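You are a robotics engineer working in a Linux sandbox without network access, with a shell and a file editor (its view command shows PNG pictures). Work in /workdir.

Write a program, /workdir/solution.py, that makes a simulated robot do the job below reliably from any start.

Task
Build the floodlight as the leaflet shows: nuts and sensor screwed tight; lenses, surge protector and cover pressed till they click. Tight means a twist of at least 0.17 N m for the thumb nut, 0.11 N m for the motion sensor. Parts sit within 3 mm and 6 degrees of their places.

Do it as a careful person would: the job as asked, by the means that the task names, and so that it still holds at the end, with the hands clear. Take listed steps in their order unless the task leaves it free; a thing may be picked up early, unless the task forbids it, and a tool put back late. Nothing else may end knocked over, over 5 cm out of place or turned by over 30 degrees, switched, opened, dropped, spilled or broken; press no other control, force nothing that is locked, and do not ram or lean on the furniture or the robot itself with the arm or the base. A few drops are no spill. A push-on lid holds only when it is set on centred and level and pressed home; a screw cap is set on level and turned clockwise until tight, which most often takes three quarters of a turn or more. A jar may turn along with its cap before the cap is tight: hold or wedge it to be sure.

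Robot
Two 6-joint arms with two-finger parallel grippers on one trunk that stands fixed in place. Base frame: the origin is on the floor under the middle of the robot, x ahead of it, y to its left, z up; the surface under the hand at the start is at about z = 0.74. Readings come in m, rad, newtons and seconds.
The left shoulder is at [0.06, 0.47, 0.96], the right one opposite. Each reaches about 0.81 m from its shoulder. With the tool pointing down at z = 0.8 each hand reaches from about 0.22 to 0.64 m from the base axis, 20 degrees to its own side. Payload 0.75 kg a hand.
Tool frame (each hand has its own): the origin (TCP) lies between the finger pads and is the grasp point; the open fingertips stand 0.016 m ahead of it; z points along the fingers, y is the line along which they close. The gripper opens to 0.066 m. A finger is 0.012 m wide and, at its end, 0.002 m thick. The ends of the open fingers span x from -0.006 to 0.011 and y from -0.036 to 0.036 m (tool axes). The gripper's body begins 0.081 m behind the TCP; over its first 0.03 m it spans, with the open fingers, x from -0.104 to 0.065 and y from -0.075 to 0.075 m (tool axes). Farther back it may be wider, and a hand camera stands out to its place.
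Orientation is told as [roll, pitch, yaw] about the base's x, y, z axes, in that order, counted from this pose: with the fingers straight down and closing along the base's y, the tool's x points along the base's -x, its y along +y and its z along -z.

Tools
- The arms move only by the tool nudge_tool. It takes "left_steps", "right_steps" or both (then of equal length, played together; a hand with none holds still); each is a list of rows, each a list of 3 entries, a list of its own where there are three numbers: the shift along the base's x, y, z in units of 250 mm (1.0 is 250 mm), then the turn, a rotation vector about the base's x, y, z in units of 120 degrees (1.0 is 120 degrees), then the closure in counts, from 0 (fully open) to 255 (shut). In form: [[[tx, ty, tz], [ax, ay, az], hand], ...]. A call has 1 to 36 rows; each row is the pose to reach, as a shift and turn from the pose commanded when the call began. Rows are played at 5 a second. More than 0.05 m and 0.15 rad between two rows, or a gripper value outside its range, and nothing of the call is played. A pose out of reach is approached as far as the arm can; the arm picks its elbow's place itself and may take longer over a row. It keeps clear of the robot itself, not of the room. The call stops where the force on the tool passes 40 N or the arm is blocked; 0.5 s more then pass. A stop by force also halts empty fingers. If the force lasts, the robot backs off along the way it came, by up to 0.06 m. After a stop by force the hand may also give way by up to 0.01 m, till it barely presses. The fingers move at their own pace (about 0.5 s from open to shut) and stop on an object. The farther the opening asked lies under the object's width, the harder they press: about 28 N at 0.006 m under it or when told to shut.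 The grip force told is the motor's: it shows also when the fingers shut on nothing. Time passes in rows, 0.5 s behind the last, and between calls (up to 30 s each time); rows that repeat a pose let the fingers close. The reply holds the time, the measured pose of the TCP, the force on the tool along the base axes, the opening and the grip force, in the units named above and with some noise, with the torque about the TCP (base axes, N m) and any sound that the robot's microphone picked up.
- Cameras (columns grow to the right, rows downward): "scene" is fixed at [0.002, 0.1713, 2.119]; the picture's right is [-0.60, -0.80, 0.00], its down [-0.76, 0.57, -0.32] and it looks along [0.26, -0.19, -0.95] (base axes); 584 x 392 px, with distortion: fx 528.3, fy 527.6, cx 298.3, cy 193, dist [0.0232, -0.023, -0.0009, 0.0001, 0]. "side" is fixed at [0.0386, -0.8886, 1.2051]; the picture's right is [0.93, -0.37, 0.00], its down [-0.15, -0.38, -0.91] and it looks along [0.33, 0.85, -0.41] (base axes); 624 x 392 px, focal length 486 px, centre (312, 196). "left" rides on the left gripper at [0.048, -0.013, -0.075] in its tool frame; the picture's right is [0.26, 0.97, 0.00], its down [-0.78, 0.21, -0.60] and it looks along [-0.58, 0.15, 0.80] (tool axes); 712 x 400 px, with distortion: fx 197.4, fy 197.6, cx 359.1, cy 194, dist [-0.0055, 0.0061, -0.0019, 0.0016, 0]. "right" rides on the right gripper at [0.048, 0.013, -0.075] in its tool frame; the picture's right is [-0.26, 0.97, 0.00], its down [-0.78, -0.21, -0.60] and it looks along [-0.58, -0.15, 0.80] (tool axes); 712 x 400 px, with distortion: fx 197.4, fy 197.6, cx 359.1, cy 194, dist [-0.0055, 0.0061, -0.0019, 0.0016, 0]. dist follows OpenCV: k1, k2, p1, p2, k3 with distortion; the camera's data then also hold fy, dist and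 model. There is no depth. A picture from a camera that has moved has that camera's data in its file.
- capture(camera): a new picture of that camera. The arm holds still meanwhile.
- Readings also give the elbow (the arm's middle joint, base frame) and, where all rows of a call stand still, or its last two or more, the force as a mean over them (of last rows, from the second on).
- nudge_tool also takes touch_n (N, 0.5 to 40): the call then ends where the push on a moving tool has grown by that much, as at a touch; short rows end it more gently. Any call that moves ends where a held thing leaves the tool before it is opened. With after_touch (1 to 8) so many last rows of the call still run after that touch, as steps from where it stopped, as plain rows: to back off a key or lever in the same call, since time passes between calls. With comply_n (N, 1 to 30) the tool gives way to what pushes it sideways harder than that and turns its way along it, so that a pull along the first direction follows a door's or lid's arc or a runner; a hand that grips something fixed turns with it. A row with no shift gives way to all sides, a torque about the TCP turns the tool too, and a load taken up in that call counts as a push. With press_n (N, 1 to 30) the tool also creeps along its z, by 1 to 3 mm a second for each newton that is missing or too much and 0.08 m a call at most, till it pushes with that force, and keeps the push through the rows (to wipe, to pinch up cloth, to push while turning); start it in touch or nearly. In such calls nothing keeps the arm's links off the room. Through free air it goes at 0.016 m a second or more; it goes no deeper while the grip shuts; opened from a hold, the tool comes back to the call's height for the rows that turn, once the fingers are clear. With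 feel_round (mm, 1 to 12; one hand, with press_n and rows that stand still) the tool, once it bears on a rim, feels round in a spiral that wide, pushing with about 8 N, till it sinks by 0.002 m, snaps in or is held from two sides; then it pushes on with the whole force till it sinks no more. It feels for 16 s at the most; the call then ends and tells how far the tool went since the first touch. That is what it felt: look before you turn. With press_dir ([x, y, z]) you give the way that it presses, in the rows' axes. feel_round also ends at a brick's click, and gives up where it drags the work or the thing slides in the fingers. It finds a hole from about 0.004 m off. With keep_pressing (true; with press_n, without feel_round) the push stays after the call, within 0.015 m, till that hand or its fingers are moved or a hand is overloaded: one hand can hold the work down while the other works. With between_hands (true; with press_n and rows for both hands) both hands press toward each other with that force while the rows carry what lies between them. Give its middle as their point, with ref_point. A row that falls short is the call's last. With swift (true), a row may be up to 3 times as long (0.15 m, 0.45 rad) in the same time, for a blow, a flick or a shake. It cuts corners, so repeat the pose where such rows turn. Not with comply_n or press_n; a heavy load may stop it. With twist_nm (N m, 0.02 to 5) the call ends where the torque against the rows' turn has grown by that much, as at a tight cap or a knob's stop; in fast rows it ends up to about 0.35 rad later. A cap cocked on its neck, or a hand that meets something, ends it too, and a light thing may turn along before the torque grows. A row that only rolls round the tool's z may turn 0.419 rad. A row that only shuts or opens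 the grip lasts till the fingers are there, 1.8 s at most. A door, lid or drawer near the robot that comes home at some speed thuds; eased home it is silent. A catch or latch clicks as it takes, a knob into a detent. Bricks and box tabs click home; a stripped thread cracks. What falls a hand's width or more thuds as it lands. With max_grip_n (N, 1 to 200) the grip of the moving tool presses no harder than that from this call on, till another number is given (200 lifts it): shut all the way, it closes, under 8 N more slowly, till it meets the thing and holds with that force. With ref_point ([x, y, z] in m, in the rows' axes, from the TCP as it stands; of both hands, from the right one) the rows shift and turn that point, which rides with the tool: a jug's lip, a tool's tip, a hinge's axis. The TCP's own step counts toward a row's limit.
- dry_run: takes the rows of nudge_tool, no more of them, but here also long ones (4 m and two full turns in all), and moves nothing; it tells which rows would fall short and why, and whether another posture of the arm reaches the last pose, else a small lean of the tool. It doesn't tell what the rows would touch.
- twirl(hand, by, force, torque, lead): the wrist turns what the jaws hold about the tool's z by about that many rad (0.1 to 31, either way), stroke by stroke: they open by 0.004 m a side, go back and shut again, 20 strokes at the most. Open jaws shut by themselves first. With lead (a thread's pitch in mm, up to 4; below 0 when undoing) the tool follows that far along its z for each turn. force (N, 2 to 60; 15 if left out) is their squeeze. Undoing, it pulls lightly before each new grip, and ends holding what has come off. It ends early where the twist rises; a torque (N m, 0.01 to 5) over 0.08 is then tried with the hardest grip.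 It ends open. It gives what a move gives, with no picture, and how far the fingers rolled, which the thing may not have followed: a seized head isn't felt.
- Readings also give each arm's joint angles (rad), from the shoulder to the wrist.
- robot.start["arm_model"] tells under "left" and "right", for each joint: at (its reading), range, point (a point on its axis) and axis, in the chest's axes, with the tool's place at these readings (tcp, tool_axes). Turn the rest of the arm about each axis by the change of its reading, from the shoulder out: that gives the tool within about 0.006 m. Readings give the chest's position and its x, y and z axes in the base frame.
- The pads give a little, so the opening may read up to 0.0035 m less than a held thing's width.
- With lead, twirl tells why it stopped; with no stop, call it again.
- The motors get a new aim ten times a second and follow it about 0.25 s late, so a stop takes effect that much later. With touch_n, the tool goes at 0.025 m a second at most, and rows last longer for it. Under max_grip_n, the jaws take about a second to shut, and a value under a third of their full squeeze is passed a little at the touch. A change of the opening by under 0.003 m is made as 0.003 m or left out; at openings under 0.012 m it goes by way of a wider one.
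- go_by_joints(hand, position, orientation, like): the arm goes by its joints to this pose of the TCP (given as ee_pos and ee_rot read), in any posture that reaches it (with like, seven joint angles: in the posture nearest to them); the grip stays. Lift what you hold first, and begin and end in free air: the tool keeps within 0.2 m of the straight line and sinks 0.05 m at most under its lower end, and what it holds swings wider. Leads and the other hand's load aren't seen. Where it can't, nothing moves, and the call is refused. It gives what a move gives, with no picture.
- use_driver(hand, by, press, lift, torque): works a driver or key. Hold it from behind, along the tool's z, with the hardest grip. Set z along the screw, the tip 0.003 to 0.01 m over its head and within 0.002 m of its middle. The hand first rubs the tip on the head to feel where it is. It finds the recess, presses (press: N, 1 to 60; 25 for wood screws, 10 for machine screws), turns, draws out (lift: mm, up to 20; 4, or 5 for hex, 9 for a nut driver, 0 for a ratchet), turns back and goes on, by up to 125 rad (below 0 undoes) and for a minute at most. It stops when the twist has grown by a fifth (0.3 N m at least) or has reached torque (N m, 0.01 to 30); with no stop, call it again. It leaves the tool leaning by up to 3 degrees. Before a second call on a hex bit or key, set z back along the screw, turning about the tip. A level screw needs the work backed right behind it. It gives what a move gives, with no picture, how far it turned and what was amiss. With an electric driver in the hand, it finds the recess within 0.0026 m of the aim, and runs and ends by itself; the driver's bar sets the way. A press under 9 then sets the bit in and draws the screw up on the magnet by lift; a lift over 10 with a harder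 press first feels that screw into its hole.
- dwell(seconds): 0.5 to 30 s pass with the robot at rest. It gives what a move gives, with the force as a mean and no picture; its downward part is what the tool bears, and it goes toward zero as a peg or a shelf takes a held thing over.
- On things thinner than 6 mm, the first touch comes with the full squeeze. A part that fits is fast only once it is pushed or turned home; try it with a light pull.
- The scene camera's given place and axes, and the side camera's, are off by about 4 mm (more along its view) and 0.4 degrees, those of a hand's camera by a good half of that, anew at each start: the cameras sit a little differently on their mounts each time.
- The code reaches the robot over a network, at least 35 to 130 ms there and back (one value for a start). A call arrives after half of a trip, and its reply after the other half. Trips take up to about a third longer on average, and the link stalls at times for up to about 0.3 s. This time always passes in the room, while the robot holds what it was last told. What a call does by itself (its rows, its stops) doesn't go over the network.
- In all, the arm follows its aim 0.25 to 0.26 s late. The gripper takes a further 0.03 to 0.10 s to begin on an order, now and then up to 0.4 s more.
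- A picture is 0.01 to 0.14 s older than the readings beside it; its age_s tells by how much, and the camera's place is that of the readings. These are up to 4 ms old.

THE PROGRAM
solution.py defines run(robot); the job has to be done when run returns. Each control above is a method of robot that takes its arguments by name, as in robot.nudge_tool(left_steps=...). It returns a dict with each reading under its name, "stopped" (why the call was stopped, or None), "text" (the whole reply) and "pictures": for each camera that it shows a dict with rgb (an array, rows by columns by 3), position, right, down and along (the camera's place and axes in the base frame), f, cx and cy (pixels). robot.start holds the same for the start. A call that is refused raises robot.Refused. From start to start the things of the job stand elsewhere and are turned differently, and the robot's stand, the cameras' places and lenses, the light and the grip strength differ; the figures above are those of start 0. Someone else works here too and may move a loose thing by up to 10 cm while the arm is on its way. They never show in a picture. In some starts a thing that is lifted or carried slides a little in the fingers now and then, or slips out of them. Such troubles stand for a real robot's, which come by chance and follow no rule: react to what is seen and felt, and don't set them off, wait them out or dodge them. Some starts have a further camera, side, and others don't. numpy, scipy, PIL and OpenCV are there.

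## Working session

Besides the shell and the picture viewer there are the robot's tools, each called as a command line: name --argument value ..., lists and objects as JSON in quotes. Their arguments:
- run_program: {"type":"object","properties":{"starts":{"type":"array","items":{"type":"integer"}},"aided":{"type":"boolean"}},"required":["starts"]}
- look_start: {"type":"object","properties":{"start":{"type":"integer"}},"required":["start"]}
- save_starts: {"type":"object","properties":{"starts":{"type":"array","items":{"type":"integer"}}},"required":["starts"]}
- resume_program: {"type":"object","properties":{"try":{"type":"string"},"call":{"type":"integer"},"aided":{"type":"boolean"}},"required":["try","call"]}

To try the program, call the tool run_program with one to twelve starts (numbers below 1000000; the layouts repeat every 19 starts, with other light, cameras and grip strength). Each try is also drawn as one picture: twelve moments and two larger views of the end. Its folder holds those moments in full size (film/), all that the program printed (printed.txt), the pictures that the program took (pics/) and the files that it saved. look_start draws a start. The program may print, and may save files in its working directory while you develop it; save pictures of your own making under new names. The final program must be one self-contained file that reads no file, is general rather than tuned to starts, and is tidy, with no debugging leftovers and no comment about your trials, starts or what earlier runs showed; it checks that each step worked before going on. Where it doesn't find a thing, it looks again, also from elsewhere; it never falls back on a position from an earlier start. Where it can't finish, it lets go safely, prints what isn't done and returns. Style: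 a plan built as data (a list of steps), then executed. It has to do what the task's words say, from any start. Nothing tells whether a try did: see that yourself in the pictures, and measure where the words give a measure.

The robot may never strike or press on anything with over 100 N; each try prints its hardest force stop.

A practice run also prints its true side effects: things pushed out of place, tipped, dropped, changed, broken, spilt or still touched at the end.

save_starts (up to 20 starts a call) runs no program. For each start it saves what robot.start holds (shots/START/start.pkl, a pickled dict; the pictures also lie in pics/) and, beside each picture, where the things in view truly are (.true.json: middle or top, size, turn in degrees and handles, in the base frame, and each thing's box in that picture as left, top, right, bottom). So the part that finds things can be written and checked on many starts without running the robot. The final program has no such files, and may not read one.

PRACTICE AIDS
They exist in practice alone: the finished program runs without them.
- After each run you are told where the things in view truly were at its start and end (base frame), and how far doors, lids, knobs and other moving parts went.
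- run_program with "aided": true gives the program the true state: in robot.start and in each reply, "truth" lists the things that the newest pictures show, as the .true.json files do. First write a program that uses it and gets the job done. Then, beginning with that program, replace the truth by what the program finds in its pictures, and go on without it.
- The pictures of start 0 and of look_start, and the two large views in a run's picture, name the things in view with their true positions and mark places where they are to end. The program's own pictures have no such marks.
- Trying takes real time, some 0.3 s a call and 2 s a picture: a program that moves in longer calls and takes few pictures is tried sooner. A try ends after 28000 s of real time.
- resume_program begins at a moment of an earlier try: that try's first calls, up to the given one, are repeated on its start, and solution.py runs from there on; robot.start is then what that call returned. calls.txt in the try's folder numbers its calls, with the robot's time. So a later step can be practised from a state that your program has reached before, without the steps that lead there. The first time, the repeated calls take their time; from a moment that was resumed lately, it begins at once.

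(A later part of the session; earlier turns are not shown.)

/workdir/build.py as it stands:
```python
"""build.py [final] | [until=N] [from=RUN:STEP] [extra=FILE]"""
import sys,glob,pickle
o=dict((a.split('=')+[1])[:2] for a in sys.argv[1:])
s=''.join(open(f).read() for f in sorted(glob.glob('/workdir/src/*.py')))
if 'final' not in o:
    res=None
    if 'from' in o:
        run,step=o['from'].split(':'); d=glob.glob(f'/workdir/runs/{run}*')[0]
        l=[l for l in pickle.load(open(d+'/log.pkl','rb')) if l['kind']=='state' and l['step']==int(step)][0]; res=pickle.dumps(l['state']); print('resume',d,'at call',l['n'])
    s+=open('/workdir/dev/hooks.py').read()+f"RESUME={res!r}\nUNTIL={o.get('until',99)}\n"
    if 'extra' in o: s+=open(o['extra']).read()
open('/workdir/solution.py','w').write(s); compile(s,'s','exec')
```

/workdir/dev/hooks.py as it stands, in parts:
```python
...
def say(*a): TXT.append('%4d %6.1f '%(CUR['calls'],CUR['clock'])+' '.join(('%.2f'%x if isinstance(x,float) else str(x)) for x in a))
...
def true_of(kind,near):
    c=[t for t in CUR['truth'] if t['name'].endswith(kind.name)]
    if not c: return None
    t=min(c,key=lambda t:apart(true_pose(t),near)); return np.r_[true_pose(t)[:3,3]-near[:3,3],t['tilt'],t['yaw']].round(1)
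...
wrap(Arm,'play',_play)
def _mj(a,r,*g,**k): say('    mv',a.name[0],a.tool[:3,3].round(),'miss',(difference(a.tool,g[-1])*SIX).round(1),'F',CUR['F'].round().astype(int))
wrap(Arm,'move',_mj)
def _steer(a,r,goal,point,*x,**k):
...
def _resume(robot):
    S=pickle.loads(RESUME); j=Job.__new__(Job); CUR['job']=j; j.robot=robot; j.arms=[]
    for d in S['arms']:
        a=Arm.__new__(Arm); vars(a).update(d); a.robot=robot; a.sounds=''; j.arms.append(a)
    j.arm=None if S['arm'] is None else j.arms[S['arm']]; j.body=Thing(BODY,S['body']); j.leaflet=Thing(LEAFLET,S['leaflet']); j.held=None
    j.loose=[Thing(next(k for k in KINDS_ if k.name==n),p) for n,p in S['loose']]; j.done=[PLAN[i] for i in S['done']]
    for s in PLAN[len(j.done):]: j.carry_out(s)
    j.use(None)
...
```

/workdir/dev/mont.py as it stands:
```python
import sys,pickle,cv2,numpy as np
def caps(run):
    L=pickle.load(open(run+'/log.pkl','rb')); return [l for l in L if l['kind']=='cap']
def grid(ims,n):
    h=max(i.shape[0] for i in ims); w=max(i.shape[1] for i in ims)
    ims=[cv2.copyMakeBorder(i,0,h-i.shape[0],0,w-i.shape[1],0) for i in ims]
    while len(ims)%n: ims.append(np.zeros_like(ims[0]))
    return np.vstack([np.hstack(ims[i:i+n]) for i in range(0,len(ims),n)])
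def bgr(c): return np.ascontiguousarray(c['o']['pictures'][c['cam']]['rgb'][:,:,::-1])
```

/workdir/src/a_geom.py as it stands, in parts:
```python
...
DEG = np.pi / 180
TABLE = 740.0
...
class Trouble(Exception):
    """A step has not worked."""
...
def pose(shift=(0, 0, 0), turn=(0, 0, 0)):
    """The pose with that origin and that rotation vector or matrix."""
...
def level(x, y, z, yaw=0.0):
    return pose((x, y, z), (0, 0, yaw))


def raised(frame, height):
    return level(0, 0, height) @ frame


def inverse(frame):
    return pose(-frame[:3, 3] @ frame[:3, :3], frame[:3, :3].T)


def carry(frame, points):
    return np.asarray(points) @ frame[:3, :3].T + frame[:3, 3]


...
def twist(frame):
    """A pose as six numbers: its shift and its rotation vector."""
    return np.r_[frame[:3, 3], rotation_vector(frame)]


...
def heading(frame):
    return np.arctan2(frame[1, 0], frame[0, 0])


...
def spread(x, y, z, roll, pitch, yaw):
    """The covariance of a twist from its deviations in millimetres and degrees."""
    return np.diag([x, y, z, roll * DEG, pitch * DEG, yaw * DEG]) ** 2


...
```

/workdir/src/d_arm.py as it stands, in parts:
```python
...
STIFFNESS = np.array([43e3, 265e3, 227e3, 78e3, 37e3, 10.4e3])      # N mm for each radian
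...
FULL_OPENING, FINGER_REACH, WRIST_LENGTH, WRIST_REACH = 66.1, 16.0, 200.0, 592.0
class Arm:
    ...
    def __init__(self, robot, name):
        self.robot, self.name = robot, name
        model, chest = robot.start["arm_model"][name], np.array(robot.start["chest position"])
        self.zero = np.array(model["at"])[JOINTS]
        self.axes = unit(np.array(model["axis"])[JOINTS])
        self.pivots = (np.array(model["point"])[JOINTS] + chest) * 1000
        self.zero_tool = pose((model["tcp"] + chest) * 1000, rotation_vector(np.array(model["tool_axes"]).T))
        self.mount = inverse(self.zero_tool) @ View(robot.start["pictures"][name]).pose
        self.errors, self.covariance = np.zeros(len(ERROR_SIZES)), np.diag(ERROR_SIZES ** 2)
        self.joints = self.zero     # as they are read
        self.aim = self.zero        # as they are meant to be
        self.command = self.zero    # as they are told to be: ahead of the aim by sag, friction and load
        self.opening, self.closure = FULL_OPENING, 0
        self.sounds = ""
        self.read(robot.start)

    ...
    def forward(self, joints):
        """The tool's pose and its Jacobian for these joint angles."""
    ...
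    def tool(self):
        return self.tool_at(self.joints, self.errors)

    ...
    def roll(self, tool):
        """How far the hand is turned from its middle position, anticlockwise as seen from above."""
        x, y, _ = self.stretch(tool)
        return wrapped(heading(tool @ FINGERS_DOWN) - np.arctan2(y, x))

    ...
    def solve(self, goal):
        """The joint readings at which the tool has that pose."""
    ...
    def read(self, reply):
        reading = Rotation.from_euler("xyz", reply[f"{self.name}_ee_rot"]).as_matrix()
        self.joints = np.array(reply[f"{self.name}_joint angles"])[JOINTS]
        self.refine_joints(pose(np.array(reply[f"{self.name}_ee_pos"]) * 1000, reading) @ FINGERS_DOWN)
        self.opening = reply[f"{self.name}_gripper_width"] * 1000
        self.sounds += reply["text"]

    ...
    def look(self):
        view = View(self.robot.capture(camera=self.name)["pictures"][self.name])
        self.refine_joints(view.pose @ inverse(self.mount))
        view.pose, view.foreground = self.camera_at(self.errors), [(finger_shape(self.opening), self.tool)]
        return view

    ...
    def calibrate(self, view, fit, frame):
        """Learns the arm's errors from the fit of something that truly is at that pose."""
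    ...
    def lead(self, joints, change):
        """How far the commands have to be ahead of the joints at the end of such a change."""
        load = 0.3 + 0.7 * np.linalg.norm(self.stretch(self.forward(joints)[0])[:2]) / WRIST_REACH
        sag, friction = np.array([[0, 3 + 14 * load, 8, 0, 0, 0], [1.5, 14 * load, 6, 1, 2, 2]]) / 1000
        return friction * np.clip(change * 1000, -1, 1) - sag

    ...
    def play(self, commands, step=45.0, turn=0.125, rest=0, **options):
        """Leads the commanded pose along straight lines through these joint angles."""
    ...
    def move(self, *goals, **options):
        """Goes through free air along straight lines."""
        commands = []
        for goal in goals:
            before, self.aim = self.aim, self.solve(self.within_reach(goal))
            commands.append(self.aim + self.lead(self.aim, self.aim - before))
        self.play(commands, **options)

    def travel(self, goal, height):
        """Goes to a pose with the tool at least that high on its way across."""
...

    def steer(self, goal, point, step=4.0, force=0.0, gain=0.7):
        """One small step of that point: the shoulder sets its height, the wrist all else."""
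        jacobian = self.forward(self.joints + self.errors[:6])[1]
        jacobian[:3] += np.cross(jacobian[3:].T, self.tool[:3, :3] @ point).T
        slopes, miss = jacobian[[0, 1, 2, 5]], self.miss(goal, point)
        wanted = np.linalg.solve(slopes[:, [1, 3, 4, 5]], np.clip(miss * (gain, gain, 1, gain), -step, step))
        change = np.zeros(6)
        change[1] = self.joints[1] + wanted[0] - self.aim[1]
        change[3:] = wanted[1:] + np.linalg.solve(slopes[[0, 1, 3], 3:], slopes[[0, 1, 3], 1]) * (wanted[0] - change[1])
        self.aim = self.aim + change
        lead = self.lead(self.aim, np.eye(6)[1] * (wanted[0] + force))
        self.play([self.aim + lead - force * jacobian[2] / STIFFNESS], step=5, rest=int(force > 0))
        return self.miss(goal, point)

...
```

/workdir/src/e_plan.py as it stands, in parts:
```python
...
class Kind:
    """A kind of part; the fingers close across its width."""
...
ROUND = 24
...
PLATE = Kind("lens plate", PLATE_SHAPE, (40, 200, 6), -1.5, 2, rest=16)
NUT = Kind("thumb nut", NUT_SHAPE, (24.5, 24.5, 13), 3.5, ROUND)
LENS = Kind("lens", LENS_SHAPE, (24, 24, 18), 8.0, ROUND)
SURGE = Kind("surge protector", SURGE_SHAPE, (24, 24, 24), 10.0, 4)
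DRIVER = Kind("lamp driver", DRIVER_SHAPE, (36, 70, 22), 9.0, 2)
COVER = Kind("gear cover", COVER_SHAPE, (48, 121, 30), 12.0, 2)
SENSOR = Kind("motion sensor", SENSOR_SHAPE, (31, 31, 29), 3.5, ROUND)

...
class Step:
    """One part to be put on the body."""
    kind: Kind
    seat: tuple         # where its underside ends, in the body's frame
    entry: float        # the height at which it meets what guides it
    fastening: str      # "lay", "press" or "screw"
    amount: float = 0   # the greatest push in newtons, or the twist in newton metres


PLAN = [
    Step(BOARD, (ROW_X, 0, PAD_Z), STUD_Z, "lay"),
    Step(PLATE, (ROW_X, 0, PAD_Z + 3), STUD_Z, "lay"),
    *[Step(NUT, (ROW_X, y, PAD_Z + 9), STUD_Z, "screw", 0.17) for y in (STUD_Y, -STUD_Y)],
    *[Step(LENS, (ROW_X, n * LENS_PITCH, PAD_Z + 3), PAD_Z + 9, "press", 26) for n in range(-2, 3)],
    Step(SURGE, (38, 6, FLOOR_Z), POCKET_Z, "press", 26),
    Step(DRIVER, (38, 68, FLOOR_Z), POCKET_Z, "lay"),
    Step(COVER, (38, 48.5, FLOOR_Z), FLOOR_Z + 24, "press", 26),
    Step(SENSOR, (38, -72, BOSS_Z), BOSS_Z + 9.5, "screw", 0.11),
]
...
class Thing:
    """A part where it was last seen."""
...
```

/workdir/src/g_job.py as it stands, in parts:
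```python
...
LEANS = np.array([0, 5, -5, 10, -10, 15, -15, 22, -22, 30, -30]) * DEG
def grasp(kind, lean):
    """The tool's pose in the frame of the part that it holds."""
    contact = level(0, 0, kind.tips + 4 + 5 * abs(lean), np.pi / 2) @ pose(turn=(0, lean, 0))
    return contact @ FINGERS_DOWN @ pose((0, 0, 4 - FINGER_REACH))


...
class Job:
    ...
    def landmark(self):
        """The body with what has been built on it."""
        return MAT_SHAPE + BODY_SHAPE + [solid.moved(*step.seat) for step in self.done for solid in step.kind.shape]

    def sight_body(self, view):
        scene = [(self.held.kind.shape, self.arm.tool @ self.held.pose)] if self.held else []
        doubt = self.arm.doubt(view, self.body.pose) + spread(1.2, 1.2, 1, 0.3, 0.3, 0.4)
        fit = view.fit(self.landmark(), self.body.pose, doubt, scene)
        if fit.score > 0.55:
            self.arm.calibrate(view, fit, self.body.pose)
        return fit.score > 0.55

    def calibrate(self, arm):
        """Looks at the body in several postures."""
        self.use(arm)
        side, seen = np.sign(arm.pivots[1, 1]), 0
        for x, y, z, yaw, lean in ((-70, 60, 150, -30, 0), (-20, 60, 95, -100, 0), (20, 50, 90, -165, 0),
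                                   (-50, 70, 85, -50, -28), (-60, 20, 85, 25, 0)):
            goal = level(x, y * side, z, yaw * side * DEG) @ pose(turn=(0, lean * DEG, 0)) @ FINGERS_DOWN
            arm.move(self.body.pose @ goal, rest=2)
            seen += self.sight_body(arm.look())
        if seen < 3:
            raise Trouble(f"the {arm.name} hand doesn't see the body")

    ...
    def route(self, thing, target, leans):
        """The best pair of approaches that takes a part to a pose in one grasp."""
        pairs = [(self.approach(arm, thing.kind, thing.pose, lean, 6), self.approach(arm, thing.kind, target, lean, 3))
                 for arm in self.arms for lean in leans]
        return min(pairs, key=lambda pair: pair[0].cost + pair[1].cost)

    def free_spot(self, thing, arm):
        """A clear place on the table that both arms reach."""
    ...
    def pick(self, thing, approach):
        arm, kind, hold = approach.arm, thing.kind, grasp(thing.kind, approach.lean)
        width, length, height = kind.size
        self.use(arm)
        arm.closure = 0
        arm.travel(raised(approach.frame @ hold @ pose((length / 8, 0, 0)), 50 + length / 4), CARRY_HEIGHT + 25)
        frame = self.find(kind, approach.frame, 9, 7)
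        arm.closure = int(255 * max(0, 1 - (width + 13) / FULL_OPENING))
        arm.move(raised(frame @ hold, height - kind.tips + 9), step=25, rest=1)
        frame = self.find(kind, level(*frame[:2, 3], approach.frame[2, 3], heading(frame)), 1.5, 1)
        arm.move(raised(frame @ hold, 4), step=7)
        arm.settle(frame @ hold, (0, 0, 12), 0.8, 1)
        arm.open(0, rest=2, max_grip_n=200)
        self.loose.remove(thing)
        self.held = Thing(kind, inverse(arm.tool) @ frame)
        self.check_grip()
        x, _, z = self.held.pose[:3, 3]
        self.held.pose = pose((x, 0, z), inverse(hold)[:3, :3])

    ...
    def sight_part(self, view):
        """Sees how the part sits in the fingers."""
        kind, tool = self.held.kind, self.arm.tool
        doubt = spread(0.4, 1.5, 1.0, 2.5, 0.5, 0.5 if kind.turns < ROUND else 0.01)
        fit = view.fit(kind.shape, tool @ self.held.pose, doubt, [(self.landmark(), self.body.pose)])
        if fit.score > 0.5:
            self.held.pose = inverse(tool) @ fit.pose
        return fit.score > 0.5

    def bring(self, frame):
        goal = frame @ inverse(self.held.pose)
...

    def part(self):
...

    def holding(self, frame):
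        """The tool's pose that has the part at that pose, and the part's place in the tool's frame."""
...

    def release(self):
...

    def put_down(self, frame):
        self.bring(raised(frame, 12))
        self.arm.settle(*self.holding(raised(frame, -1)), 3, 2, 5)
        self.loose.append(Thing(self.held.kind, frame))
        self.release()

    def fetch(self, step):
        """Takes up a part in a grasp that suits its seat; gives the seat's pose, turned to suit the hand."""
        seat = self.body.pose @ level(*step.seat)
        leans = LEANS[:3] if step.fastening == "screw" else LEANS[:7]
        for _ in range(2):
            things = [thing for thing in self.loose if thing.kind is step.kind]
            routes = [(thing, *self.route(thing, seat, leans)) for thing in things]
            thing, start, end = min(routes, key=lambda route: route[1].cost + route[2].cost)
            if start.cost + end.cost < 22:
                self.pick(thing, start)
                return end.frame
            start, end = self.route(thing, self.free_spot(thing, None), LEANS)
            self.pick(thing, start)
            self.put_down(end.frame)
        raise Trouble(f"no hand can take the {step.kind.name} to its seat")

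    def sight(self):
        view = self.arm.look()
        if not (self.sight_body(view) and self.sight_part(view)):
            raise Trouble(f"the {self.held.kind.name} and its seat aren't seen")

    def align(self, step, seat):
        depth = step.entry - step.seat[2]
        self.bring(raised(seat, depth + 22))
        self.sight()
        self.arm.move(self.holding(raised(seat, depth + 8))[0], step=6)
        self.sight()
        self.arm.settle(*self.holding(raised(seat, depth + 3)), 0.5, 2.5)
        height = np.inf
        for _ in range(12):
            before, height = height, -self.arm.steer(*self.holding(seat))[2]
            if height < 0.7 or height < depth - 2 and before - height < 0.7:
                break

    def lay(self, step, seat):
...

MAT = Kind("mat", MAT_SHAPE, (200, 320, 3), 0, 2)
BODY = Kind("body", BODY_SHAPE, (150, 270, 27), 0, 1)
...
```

```bash
cd /workdir; python3 - <<'E'
import re
p='src/d_arm.py'; s=open(p).read()
a=s.index('    def steer(self'); 
s=s[:a]+'''    def steer(self, goal, point, gain=0.7, slack=0.0, step=6.0, force=0.0):
        """One small step of that point: the shoulder sets its height, the wrist all else."""
        jacobian = self.forward(self.joints + self.errors[:6])[1]
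        jacobian[:3] += np.cross(jacobian[3:].T, self.tool[:3, :3] @ point).T
        slopes, miss = jacobian[[0, 1, 2, 5]], self.miss(goal, point)
        way = np.clip(miss * (gain, gain, abs(miss[2]) > slack, gain), -step, step)
        swing = np.linalg.solve(slopes[:, [1, 3, 4, 5]], way)[0] * (way[2] != 0)
        change = np.eye(6)[1] * (self.joints[1] + swing - self.aim[1])
        aside = slopes[[0, 1, 3]]
        change[3:] = np.linalg.solve(aside[:, 3:], way[[0, 1, 3]] - aside[:, 1] * (change[1] + gain * (swing - change[1])))
        lead = self.command - self.aim - self.load
        self.aim, self.load = self.aim + change, -force * jacobian[2] / STIFFNESS
        lead[1] = self.lead(self.aim, np.sign(force or -way[2]))[1]
        self.play([self.aim + lead + self.load], step=8, rest=int(force > 5))
        return self.miss(goal, point)

    def settle(self, goal, point, aside, upright, tries=7):
        """Steers till the point is within these distances."""
        miss = self.miss(goal, point)
        for _ in range(tries):
            if max(np.linalg.norm(miss[:2]), abs(miss[3]) * 80) < aside and abs(miss[2]) < upright:
                break
            miss = self.steer(goal, point, slack=upright, step=8)

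    def spin(self, angle):
        """Rolls the hand anticlockwise; gives the clockwise twist, in newton metres, with which it ends."""
        change = np.eye(6)[5] * angle * np.sign(self.axes[5, 2])
        self.aim = self.aim + change
        self.play([self.command + change], turn=0.4, rest=1)
        return (self.joints - self.command)[5] * np.sign(self.axes[5, 2]) * STIFFNESS[5] / 1000

    def open(self, width, rest=1, **options):
        self.closure = int(255 * np.clip(1 - width / FULL_OPENING, 0, 1))
        self.play([self.command], rest=rest, **options)

'''
s=s.replace("        self.opening, self.closure = FULL_OPENING, 0\n","        self.load = np.zeros(6)\n        self.opening, self.closure = FULL_OPENING, 0\n")
s=s.replace("np.array([[0, 3 + 14 * load, 8, 0, 0, 0], [1.5, 14 * load, 6, 1, 2, 2]])","np.array([[0, 3 + 17 * load, 10, 0, 0, 0], [1.5, 15 * load, 6, 0, 0, 0]])")
s=s.replace("""        self.play(commands, **options)

    def travel""","""        self.load = np.zeros(6)
        self.play(commands, **options)

    def travel""")
open(p,'w').write(s)

p='src/g_job.py'; s=open(p).read()
s=s.replace('''        fit = view.fit(self.landmark(), self.body.pose, doubt, scene)
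        if fit.score > 0.55:
            self.arm.calibrate(view, fit, self.body.pose)
        return fit.score > 0.55
''','''        return view.fit(self.landmark(), self.body.pose, doubt, scene)
''')
s=s.replace('''            seen += self.sight_body(arm.look())
''','''            view = arm.look()
            fit = self.sight_body(view)
            if fit.score > 0.55:
                arm.calibrate(view, fit, self.body.pose)
                seen += 1
''')
a=s.index('    def put_down(self'); b=s.index('MAT = Kind(')
s=s[:a]+'''    def put_down(self, frame):
        self.bring(raised(frame, 14))
        self.lower(frame)
        self.loose.append(Thing(self.held.kind, frame))
        self.release()

    def fetch(self, step):
        """Takes up a part in a grasp that suits its seat, and turns the seat's frame to suit the hand."""
        seat = self.body.pose @ level(*step.seat)
        leans = LEANS[:1] if step.fastening == "screw" else LEANS[:7]
        for _ in range(2):
            things = [thing for thing in self.loose if thing.kind is step.kind]
            routes = [(thing, *self.route(thing, seat, leans)) for thing in things]
            thing, start, end = min(routes, key=lambda route: route[1].cost + route[2].cost)
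            if start.cost + end.cost < 22:
                self.pick(thing, start)
                self.seat = end.frame
                return
            start, end = self.route(thing, self.free_spot(thing, None), LEANS)
            self.pick(thing, start)
            self.put_down(end.frame)
        raise Trouble(f"no hand can take the {step.kind.name} to its seat")

    def sight_seat(self, view):
        """Sees where the seat is now; the body may have slid."""
        fit = self.sight_body(view)
        if fit.score < 0.55:
            raise Trouble("the body isn't seen")
        local = inverse(self.body.pose) @ self.seat
        self.seat = fit.pose @ level(*self.step.seat, np.round(heading(local) / (15 * DEG)) * 15 * DEG)
        self.body.pose = level(*fit.pose[:2, 3], TABLE, heading(fit.pose))

    def sight(self):
        view = self.arm.look()
        self.sight_seat(view)
        if not self.sight_part(view):
            raise Trouble(f"the {self.held.kind.name} isn't seen in the fingers")

    def lower(self, frame):
        """Lowers the part till it rests; gives the height that is left."""
        height, stalls = np.inf, 0
        while height > 0.3 and stalls < 2:
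            miss = self.arm.steer(*self.holding(frame), gain=0, step=5, force=1 + 3 * stalls)
            stalls, height = (stalls + 1) * (height + miss[2] < 0.6), -miss[2]
        return height

    def insert(self, step):
        depth = step.entry - step.seat[2]
        self.bring(raised(self.seat, depth + 24))
        self.sight()
        self.arm.move(self.holding(raised(self.seat, depth + 11))[0], step=6)
        for x, y in PROBES:
            self.sight()
            aim = level(x, y, 0) @ self.seat
            self.arm.settle(*self.holding(raised(aim, depth + 5)), 0.5, 2.5)
            self.arm.steer(*self.holding(raised(aim, depth)), step=9, force=1)
            if self.lower(aim) < step.left:
                return
            self.arm.move(self.holding(raised(self.seat, depth + 10))[0], step=10)
        raise Trouble(f"the {step.kind.name} doesn't go in")

    def lay(self, step):
        self.release()

    def push(self, step):
        for force in (8, 14, 20, 26):
            if "click" in self.arm.sounds:
                break
            self.arm.steer(self.arm.tool, (0, 0, 0), gain=0, force=force)
        self.arm.steer(self.arm.tool, (0, 0, 0), gain=0)
        return "click" in self.arm.sounds

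    def press(self, step):
        home = self.push(step)
        self.release()
        if not home:
            arm, tip = self.arm, (2, 0, FINGER_REACH)
            arm.open(0, rest=2)
            top = pose(carry(self.seat, (0, 0, step.kind.size[2])), arm.tool[:3, :3]) @ inverse(pose(tip))
            arm.move(raised(top, 9), step=10)
            arm.settle(raised(top, 4), tip, 1, 2.5)
            arm.steer(top, tip, force=3)
            self.push(step)
            arm.move(raised(top, 25))

    def screw(self, step):
        arm = self.arm
        for grip in (10,) * 12 + (14, 18, 22, 28):
            if grip == 10 and "X" in arm.sounds:
                continue
            arm.open(0, max_grip_n=grip)
            for _ in range(6):
                turn = min(1.8, arm.roll(arm.tool) + 150 * DEG)
                if turn < 0.2:
                    break
                torque = arm.spin(-turn)
                say('turn', turn, grip, CUR['grip'], 'tq', torque, 'e', (arm.joints - arm.command) * 1000, CUR['T'], twist(inverse(self.seat) @ self.part())[:3], true_of(step.kind, self.seat))
                if torque > 0.2:
                    arm.sounds += "X"
                    break
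            arm.open(step.kind.size[0] + 16)
            arm.spin(150 * DEG - arm.roll(arm.tool))
            self.sight_seat(arm.look())
            hold = grasp(step.kind, 0)
            goal = level(*self.seat[:3, 3], heading(arm.tool @ inverse(hold))) @ raised(hold, 3)
            arm.settle(goal, (0, 0, 10), 0.7, 2.5)
            self.held.pose = inverse(hold)
        self.release()

    def inspect(self, step):
        view = self.arm.look()
        self.sight_seat(view)
        doubt = spread(1, 1, 2, 2, 2, 1 if step.kind.turns < ROUND else 0.01)
        fit = view.fit(step.kind.shape, self.seat, doubt, [(self.landmark(), self.body.pose)])

    def carry_out(self, step):
        self.step = step
        self.fetch(step)
        self.arm.sounds = ""
        self.insert(step)
        getattr(self, step.fastening)(step)
        self.inspect(step)
        self.done.append(step)


PROBES = [(0, 0), (0, 0), (1, 0), (0, 1), (-1, 0), (0, -1)]
'''+s[b:]
s=s.replace("arm.move(raised(frame @ hold, 4), step=7)\n        arm.settle(frame @ hold, (0, 0, 12), 0.8, 1)","arm.move(raised(frame @ hold, 3), step=7)\n        arm.settle(frame @ hold, (0, 0, 12), 0.8, 1.8)")
open(p,'w').write(s)

p='src/e_plan.py'; s=open(p).read()
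s=s.replace('''    fastening: str ''','''    left: float         # the height over its seat from which on it is guided
    fastening: str ''')
s=s.replace('''STUD_Z, "lay"''','''STUD_Z, 3, "lay"''').replace('STUD_Z, "screw"','STUD_Z, 7.3, "screw"').replace('PAD_Z + 9, "press"','PAD_Z + 9, 4.8, "press"').replace('POCKET_Z, "press"','POCKET_Z, 4.8, "press"').replace('POCKET_Z, "lay"','POCKET_Z, 2.5, "lay"').replace('FLOOR_Z + 24, "press"','FLOOR_Z + 24, 7, "press"').replace('BOSS_Z + 9.5, "screw"','BOSS_Z + 9.5, 8.5, "screw"')
s=s.replace("(24.5, 24.5, 13), 3.5","(24.5, 24.5, 13), 4.0").replace("18), 8.0","18), 9.0").replace("24), 10.0","24), 12.0").replace("22), 9.0","22), 11.0").replace("30), 12.0","30), 14.0").replace("29), 3.5","29), 4.5")
open(p,'w').write(s)
p='dev/hooks.py'; s=open(p).read()
s=s.replace("'F',CUR['F'].round().astype(int))\nwrap(Arm,'move'","'e',((a.joints-a.command)*1000).round().astype(int))\nwrap(Arm,'move'")
s=s.replace("a.robot=robot; a.sounds=''","a.robot=robot; a.sounds=''; a.load=np.zeros(6)")
open(p,'w').write(s)
E
python3 build.py from=014:2 until=3
```

```text
resume /workdir/runs/014_start0 at call 83
```

resume_program --try "014_start0" --call 83 --aided true

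```text
start 0: the program ran to its end; ended at 150 s after 22 calls; force stops 0; side effects: flood plate is still touched; picture: runs/015_start0/film.png
truly, at the start (base frame, m): diode board middle [0.392, 0.252, 0.757], turned 0.0 degrees; lens plate middle [0.392, 0.328, 0.759], turned 0.0 degrees; lamp driver middle [0.348, -0.447, 0.751], turned 45.0 degrees; thumb nut middle [0.241, 0.001, 0.746], turned -111.0 degrees; thumb nut middle [0.553, 0.067, 0.746], turned -136.0 degrees; frosted lens middle [0.288, 0.159, 0.749], turned 27.0 degrees; frosted lens middle [0.382, -0.37, 0.749], turned 159.0 degrees; frosted lens middle [0.253, -0.408, 0.749], turned 67.0 degrees; frosted lens middle [0.257, -0.066, 0.749], turned 4.0 degrees; frosted lens middle [0.431, -0.465, 0.749], turned -112.0 degrees; surge protector middle [0.591, -0.383, 0.752], turned -111.0 degrees; gear cover middle [0.347, -0.283, 0.755], turned 158.0 degrees; motion sensor middle [0.638, -0.2, 0.755], turned 79.0 degrees; floodlight body middle [0.422, -0.001, 0.766], turned -90.0 degrees; leaflet middle [0.712, 0.074, 0.873], turned -91.0 degrees
truly, at the end (base frame, m): diode board middle [0.399, 0.029, 0.774], turned -94.0 degrees; lens plate middle [0.399, 0.031, 0.779], turned -94.0 degrees; lamp driver middle [0.348, -0.447, 0.751], turned 45.0 degrees; thumb nut middle [0.404, 0.117, 0.794], turned -178.0 degrees; thumb nut middle [0.553, 0.067, 0.746], turned -136.0 degrees; frosted lens middle [0.288, 0.159, 0.749], turned 27.0 degrees; frosted lens middle [0.382, -0.37, 0.749], turned 159.0 degrees; frosted lens middle [0.253, -0.408, 0.749], turned 67.0 degrees; frosted lens middle [0.257, -0.066, 0.749], turned 4.0 degrees; frosted lens middle [0.431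, -0.465, 0.749], turned -112.0 degrees; surge protector middle [0.591, -0.383, 0.752], turned -111.0 degrees; gear cover middle [0.347, -0.283, 0.755], turned 158.0 degrees; motion sensor middle [0.638, -0.2, 0.755], turned 79.0 degrees; floodlight body middle [0.436, 0.036, 0.766], turned -94.0 degrees; leaflet middle [0.712, 0.074, 0.873], turned -91.0 degrees
  ~~~~~~~~~~~~~~~~~~~~~~~~~~~~~^^^^^^^^^^^^
  File "solution.py", line 1084, in _resume
    for s in PLAN[len(j.done):]: j.carry_out(s)
                                 ~~~~~~~~~~~^^^
  File "solution.py", line 1039, in g
    r=f(self,*a,**k)
  File "solution.py", line 987, in carry_out
    getattr(self, step.fastening)(step)
    ~~~~~~~~~~~~~~~~~~~~~~~~~~~~~^^^^^^
  File "solution.py", line 969, in screw
    self.sight_seat(arm.look())
    ~~~~~~~~~~~~~~~^^^^^^^^^^^^
  File "solution.py", line 894, in sight_seat
    raise Trouble("the body isn't seen")
<run_path>.Trouble: the body isn't seen

calls 22 clock 149.8
```

```bash
cd /workdir; ./lg 015 2 99 zzzz | head -70
```

```text
 0 0.0 STEP 2 thumb nut
 0 0.0 PICK thumb nut [241. 1. 740.] left lean 0.00 yaw 189.00 cost 3.88
 1 123.9 mv l [244. 3. 815.] miss [-0.2 1.1 -1.2 0. -0. 0.1] e [0 3 11 -1 -6 3]
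 2 123.9 fit NUT_SHAPE 0.95 [-0.05 -0.03 -0.05 0.02 -0. 0. ]
 2 123.9 found [241.04 0.95 739.95] true [-0. 0. 0.1 0. -111. ]
 3 125.6 mv l [242. 1. 776.] miss [1.2 0.2 -2.1 0. 0.2 0.1] e [-5 11 1 4 0 -5]
 4 125.6 fit NUT_SHAPE 0.95 [-0.25 -0.31 0.04 0.06 -0. 0. ]
 4 125.6 found [241.38 0.75 740.04] true [-0.4 0.2 -0. 0. -111. ]
 5 126.8 mv l [242. 1. 762.] miss [0.8 0.2 -0.8 -0. 0.2 -0. ] e [-2 7 7 3 0 -5]
 6 127.7 st [0.5 -0.2 -0.6 -0. ] e [-1 6 8 0 -3 -3] F [0 2 4]
 7 129.2 open (0,) 23.80 27.90
 8 134.2 mv l [385. 77. 833.] miss [-0.1 -1.5 -0. 0. -0.2 -0.1] e [4 7 11 -3 0 2]
 9 134.2 fit body 0.83 [-0.05 0.03 -0.11 0.05 0.12 0.05]
 9 134.2 fit NUT_SHAPE 0.84 [-0.21 0.36 -0.06 2.46 0. -0. ]
 9 134.2 held [-0.71 0.21 19.09] part [-36.6 86.21 73.65 1.38 -2.9 -135.2 ] true [-0.3 -0.2 0.4 0. 14. ]
 10 135.9 mv l [385. 77. 819.] miss [0.5 -0.9 -0.8 -0.2 -0.2 -0.3] e [2 6 16 0 -7 -5]
 11 135.9 fit body 0.84 [-0.01 -0.1 -0.12 0.02 0.09 0.02]
 11 135.9 fit NUT_SHAPE 0.82 [0.03 0.19 -0.23 0.75 0.03 0. ]
 11 135.9 held [-0.91 0.18 19.31] part [-36.55 86.84 59.91 0.41 -1.04 -135.26] true [-0.3 0.3 -0.9 3. 14. ]
 12 137.4 st [-0.1 0.2 0.2 0.1] e [2 6 14 1 -1 -2] F [-8 9 2] z 55.1 true [0.2 -0. -1.1 3. 15. ]
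 13 138.2 st 1 [0.5 -0.7 -0.2 0. ] e [2 2 15 1 -7 -1] F [-2 1 4] z 49.7 true [-0.4 -0.2 -0.7 3. 15. ]
 14 139.0 st 1 [0.4 -0.1 5.9 0.1] e [2 -2 13 1 2 0] F [-6 7 6] z 47.9 true [-0.3 0.2 0.1 0. 14. ]
 15 139.9 st 1 [0.5 -0.1 5.8 0.1] e [1 -6 12 1 6 0] F [-7 6 10] z 47.8 true [-0.4 0.2 0.2 0. 14. ]
 16 140.7 st 4 [0.6 -0.2 5.7 0.1] e [1 -12 8 1 7 0] F [-1 2 14] z 47.7 true [-0.4 0.3 0.3 0. 14. ]
 17 141.7 open (0,) 24.10 12.00
 18 143.6 turn 1.80 10 9.90 tq 0.09 e [1.21 -1.52 3.15 1.24 5.33 8.47] [0.28, 0.25, 0.03] [0.93 -0.19 1.74] [0.1 0.1 6. 0. -90. ]
 19 145.0 turn 0.92 10 10.00 tq 0.10 e [1.16 -0.47 4.06 1.19 2.71 9.16] [0.28, 0.23, 0.02] [0.41 -0.88 0.99] [0.1 0.1 5. 0. -143. ]
 20 146.2 open (40.5,) 41.20 0.00
 22 149.8 fit body 0.25 [0.21 -0.16 -0.47 0.12 -0.34 -0.2 ]
 22 149.8 TROUBLE the body isn't seen
 22 149.8 Traceback (most recent call last):
 File "solution.py", line 1089, in run
 try: (_resume if RESUME else _run)(Spy(robot))
 ~~~~~~~~~~~~~~~~~~~~~~~~~~~~~^^^^^^^^^^^^
 File "solution.py", line 1084, in _resume
 for s in PLAN[len(j.done):]: j.carry_out(s)
 ~~~~~~~~~~~^^^
 File "solution.py", line 1039, in g
 r=f(self,*a,**k)
 File "solution.py", line 987, in carry_out
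 getattr(self, step.fastening)(step)
 ~~~~~~~~~~~~~~~~~~~~~~~~~~~~~^^^^^^
 File "solution.py", line 969, in screw
 self.sight_seat(arm.look())
 ~~~~~~~~~~~~~~~^^^^^^^^^^^^
 File "solution.py", line 894, in sight_seat
 raise Trouble("the body isn't seen")
<run_path>.Trouble: the body isn't seen
```

View /workdir/runs/015_start0/film.png

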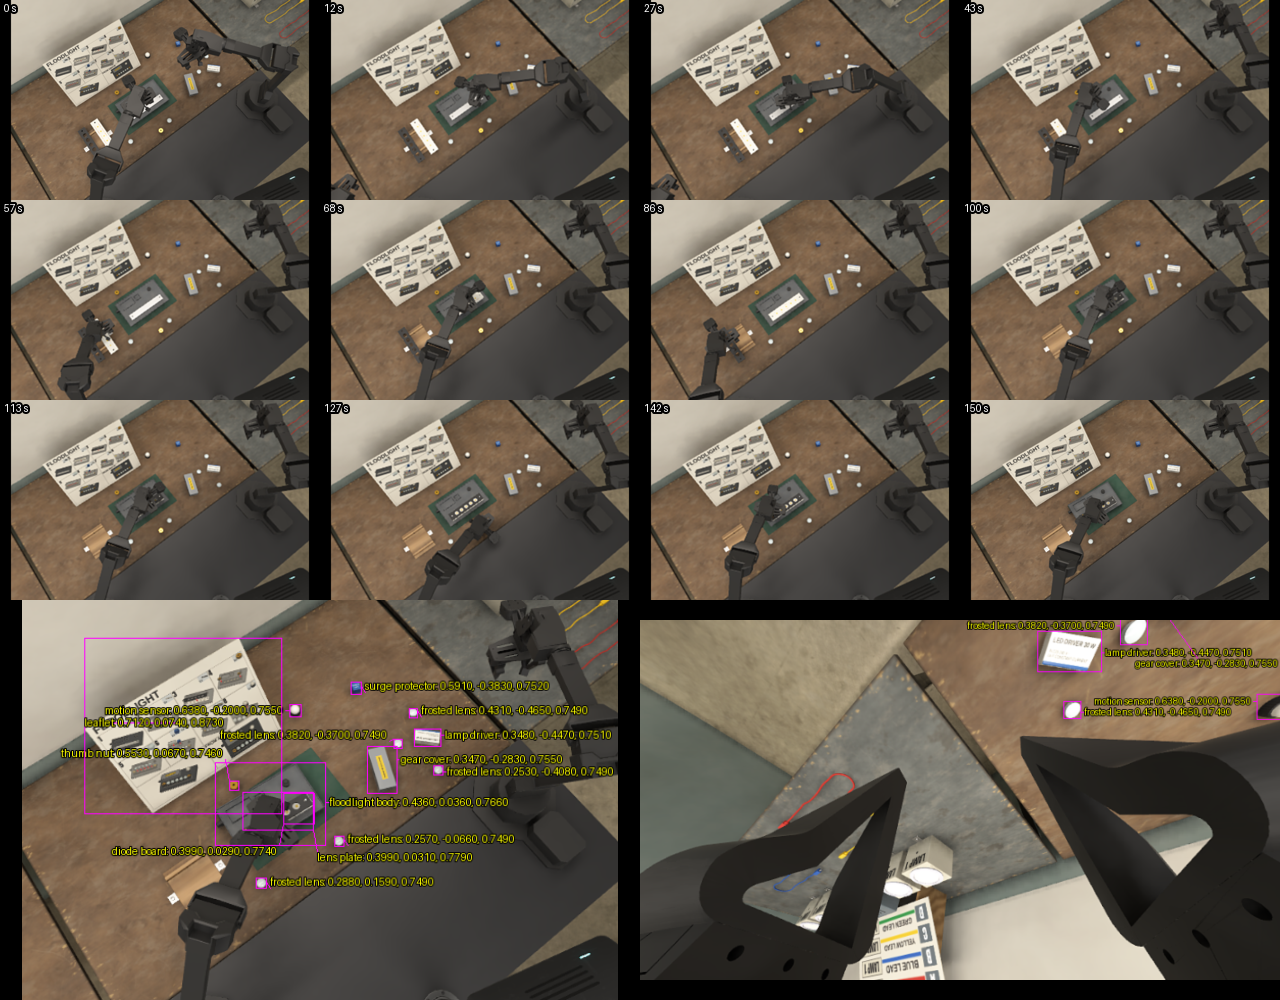

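```bash
cd /workdir/dev; cat > t12.py <<'E'
from lib import *
L=pickle.load(open(glob.glob(f'/workdir/runs/{sys.argv[1]}*')[0]+'/log.pkl','rb'))
calls={l['n']:l for l in L if l['kind']=='call'}
for l in L:
    if l['kind']=='play' and int(sys.argv[2])<=l['n']<=int(sys.argv[3]):
        print(l['n'],calls[l['n']]['o']['clock'],l['q'].round(3),((l['q']-l['cmd'][-1])*1000).round(),l['tool'][:3,3],l['tool'][:3,2],len(list(calls[l['n']]['kw'].values())[0]))
E
python3 t12.py 015 12 22; ls ../runs/015_start0/pics
```

```text
12 137.4 [0.86 0.73 1.29 0.07 1.16 0.17] [ 2.  6. 14.  1. -1. -2.] [384.72  77.85 814.46] [-0.04  0.04 -1.  ] 1
13 138.2 [0.86 0.74 1.29 0.07 1.15 0.17] [ 2.  2. 15.  1. -7. -1.] [385.28  77.06 809.07] [-0.03  0.03 -1.  ] 1
14 139.0 [0.86 0.74 1.29 0.07 1.15 0.17] [ 2. -2. 13.  1.  2.  0.] [385.2   77.57 807.18] [-0.04  0.04 -1.  ] 1
15 139.9 [0.86 0.74 1.29 0.07 1.15 0.17] [ 1. -6. 12.  1.  6.  0.] [385.3   77.57 807.08] [-0.04  0.04 -1.  ] 1
16 140.7 [0.86 0.74 1.28 0.07 1.15 0.17] [  1. -12.   8.   1.   7.   0.] [385.38  77.48 806.98] [-0.04  0.04 -1.  ] 1
17 141.7 [0.86 0.74 1.28 0.07 1.15 0.17] [  1. -11.   8.   1.   7.   0.] [385.37  77.39 806.77] [-0.04  0.04 -1.  ] 2
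18 143.6 [ 0.86  0.75  1.28  0.07  1.15 -1.62] [ 1. -2.  3.  1.  5.  8.] [385.55  77.22 802.99] [-0.04  0.04 -1.  ] 6
19 145.0 [ 0.86  0.76  1.28  0.07  1.14 -2.55] [ 1. -0.  4.  1.  3.  9.] [385.66  77.29 802.19] [-0.04  0.04 -1.  ] 4
20 146.2 [ 0.86  0.76  1.28  0.07  1.14 -2.55] [1. 5. 4. 1. 2. 2.] [385.24  77.93 799.31] [-0.04  0.04 -1.  ] 2
21 149.8 [0.92 0.76 1.28 0.08 1.14 2.67] [ 61.   9.   7.  19.  -1. -20.] [358.48  58.12 796.85] [-0.05  0.04 -1.  ] 15
102_left.json
102_left.png
104_left.json
104_left.png
106_left.json
106_left.png
113_left.json
113_left.png
115_left.json
115_left.png
128_left.json
128_left.png
```

```bash
cd /workdir; python3 - <<'E'
p='src/d_arm.py'; s=open(p).read()
s=s.replace('''    def settle(self''','''    def bear(self, force):
        """Stays where it is and pushes down with that force."""
        self.steer(self.tool, (0, 0, 0), gain=0, slack=1, force=force)

    def settle(self''')
open(p,'w').write(s)
p='src/g_job.py'; s=open(p).read()
s=s.replace("self.arm.steer(self.arm.tool, (0, 0, 0), gain=0, force=force)","self.arm.bear(force)").replace("self.arm.steer(self.arm.tool, (0, 0, 0), gain=0)","self.arm.bear(0)")
s=s.replace("doubt = spread(0.4, 1.5, 1.0, 2.5, 0.5, 0.5 if kind.turns < ROUND else 0.01)","doubt = spread(0.4, 1.5, 1.0, *((2.5, 0.5, 0.5) if kind.turns < ROUND else (0.3, 0.3, 0.01)))")
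s=s.replace('''    def lay(self, step):
''','''    def lay(self, step):
        self.arm.bear(0)
''')
s=s.replace('''        for grip in (10,) * 12''','''        arm.bear(0)
        for grip in (10,) * 12''')
s=s.replace('''            arm.spin(150 * DEG - arm.roll(arm.tool))
            self.sight_seat(arm.look())
            hold = grasp(step.kind, 0)
            goal = level(*self.seat[:3, 3], heading(arm.tool @ inverse(hold))) @ raised(hold, 3)
            arm.settle(goal, (0, 0, 10), 0.7, 2.5)
''','''            hold = grasp(step.kind, 0)
            arm.settle(level(*self.seat[:3, 3], heading(arm.tool @ inverse(hold))) @ raised(hold, 2), (0, 0, 10), 2.5, 3)
            arm.spin(150 * DEG - arm.roll(arm.tool))
            self.held.pose = inverse(arm.tool) @ raised(self.seat, 3)
            self.sight_seat(arm.look())
            arm.settle(level(*self.seat[:3, 3], heading(arm.tool @ inverse(hold))) @ raised(hold, 2), (0, 0, 10), 0.7, 3)
''')
open(p,'w').write(s)
E
python3 build.py from=014:2 until=3
```

```text
resume /workdir/runs/014_start0 at call 83
```

resume_program --try "014_start0" --call 83 --aided true

```text
start 0: the program ran to its end; ended at 255 s after 87 calls; force stops 0; side effects: flood nut is still touched; picture: runs/016_start0/film.png
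truly, at the start (base frame, m): diode board middle [0.392, 0.252, 0.757], turned 0.0 degrees; lens plate middle [0.392, 0.328, 0.759], turned 0.0 degrees; lamp driver middle [0.348, -0.447, 0.751], turned 45.0 degrees; thumb nut middle [0.241, 0.001, 0.746], turned -111.0 degrees; thumb nut middle [0.553, 0.067, 0.746], turned -136.0 degrees; frosted lens middle [0.288, 0.159, 0.749], turned 27.0 degrees; frosted lens middle [0.382, -0.37, 0.749], turned 159.0 degrees; frosted lens middle [0.253, -0.408, 0.749], turned 67.0 degrees; frosted lens middle [0.257, -0.066, 0.749], turned 4.0 degrees; frosted lens middle [0.431, -0.465, 0.749], turned -112.0 degrees; surge protector middle [0.591, -0.383, 0.752], turned -111.0 degrees; gear cover middle [0.347, -0.283, 0.755], turned 158.0 degrees; motion sensor middle [0.638, -0.2, 0.755], turned 79.0 degrees; floodlight body middle [0.422, -0.001, 0.766], turned -90.0 degrees; leaflet middle [0.712, 0.074, 0.873], turned -91.0 degrees
truly, at the end (base frame, m): diode board middle [0.38, -0.007, 0.774], turned -88.0 degrees; lens plate middle [0.38, -0.006, 0.779], turned -88.0 degrees; lamp driver middle [0.348, -0.447, 0.751], turned 45.0 degrees; thumb nut middle [0.377, 0.082, 0.788], turned 5.0 degrees; thumb nut middle [0.553, 0.067, 0.746], turned -136.0 degrees; frosted lens middle [0.288, 0.159, 0.749], turned 27.0 degrees; frosted lens middle [0.382, -0.37, 0.749], turned 159.0 degrees; frosted lens middle [0.253, -0.408, 0.749], turned 67.0 degrees; frosted lens middle [0.257, -0.066, 0.749], turned 4.0 degrees; frosted lens middle [0.431, -0.465, 0.749], turned -112.0 degrees; surge protector middle [0.591, -0.383, 0.752], turned -111.0 degrees; gear cover middle [0.347, -0.283, 0.755], turned 158.0 degrees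; motion sensor middle [0.638, -0.2, 0.755], turned 79.0 degrees; floodlight body middle [0.416, 0.004, 0.766], turned -88.0 degrees; leaflet middle [0.712, 0.074, 0.873], turned -91.0 degrees
~~~~~~~~~~~~~~~~~~~~~~~~~~~~~^^^^^^
  File "solution.py", line 968, in screw
    torque = arm.spin(-turn)
  File "solution.py", line 626, in spin
    self.play([self.command + change], turn=0.4, rest=1)
    ~~~~~~~~~^^^^^^^^^^^^^^^^^^^^^^^^^^^^^^^^^^^^^^^^^^^
  File "solution.py", line 1046, in g
    r=f(self,*a,**k)
  File "solution.py", line 574, in play
    raise Trouble(f"the {self.name} arm has stopped: {reply['stopped'] or 'out of reach'}")
<run_path>.Trouble: the left arm has stopped: stopped in row 6 (left hand): the held thing left the tool; the commanded pose is now the measured one

calls 87 clock 255.3
```

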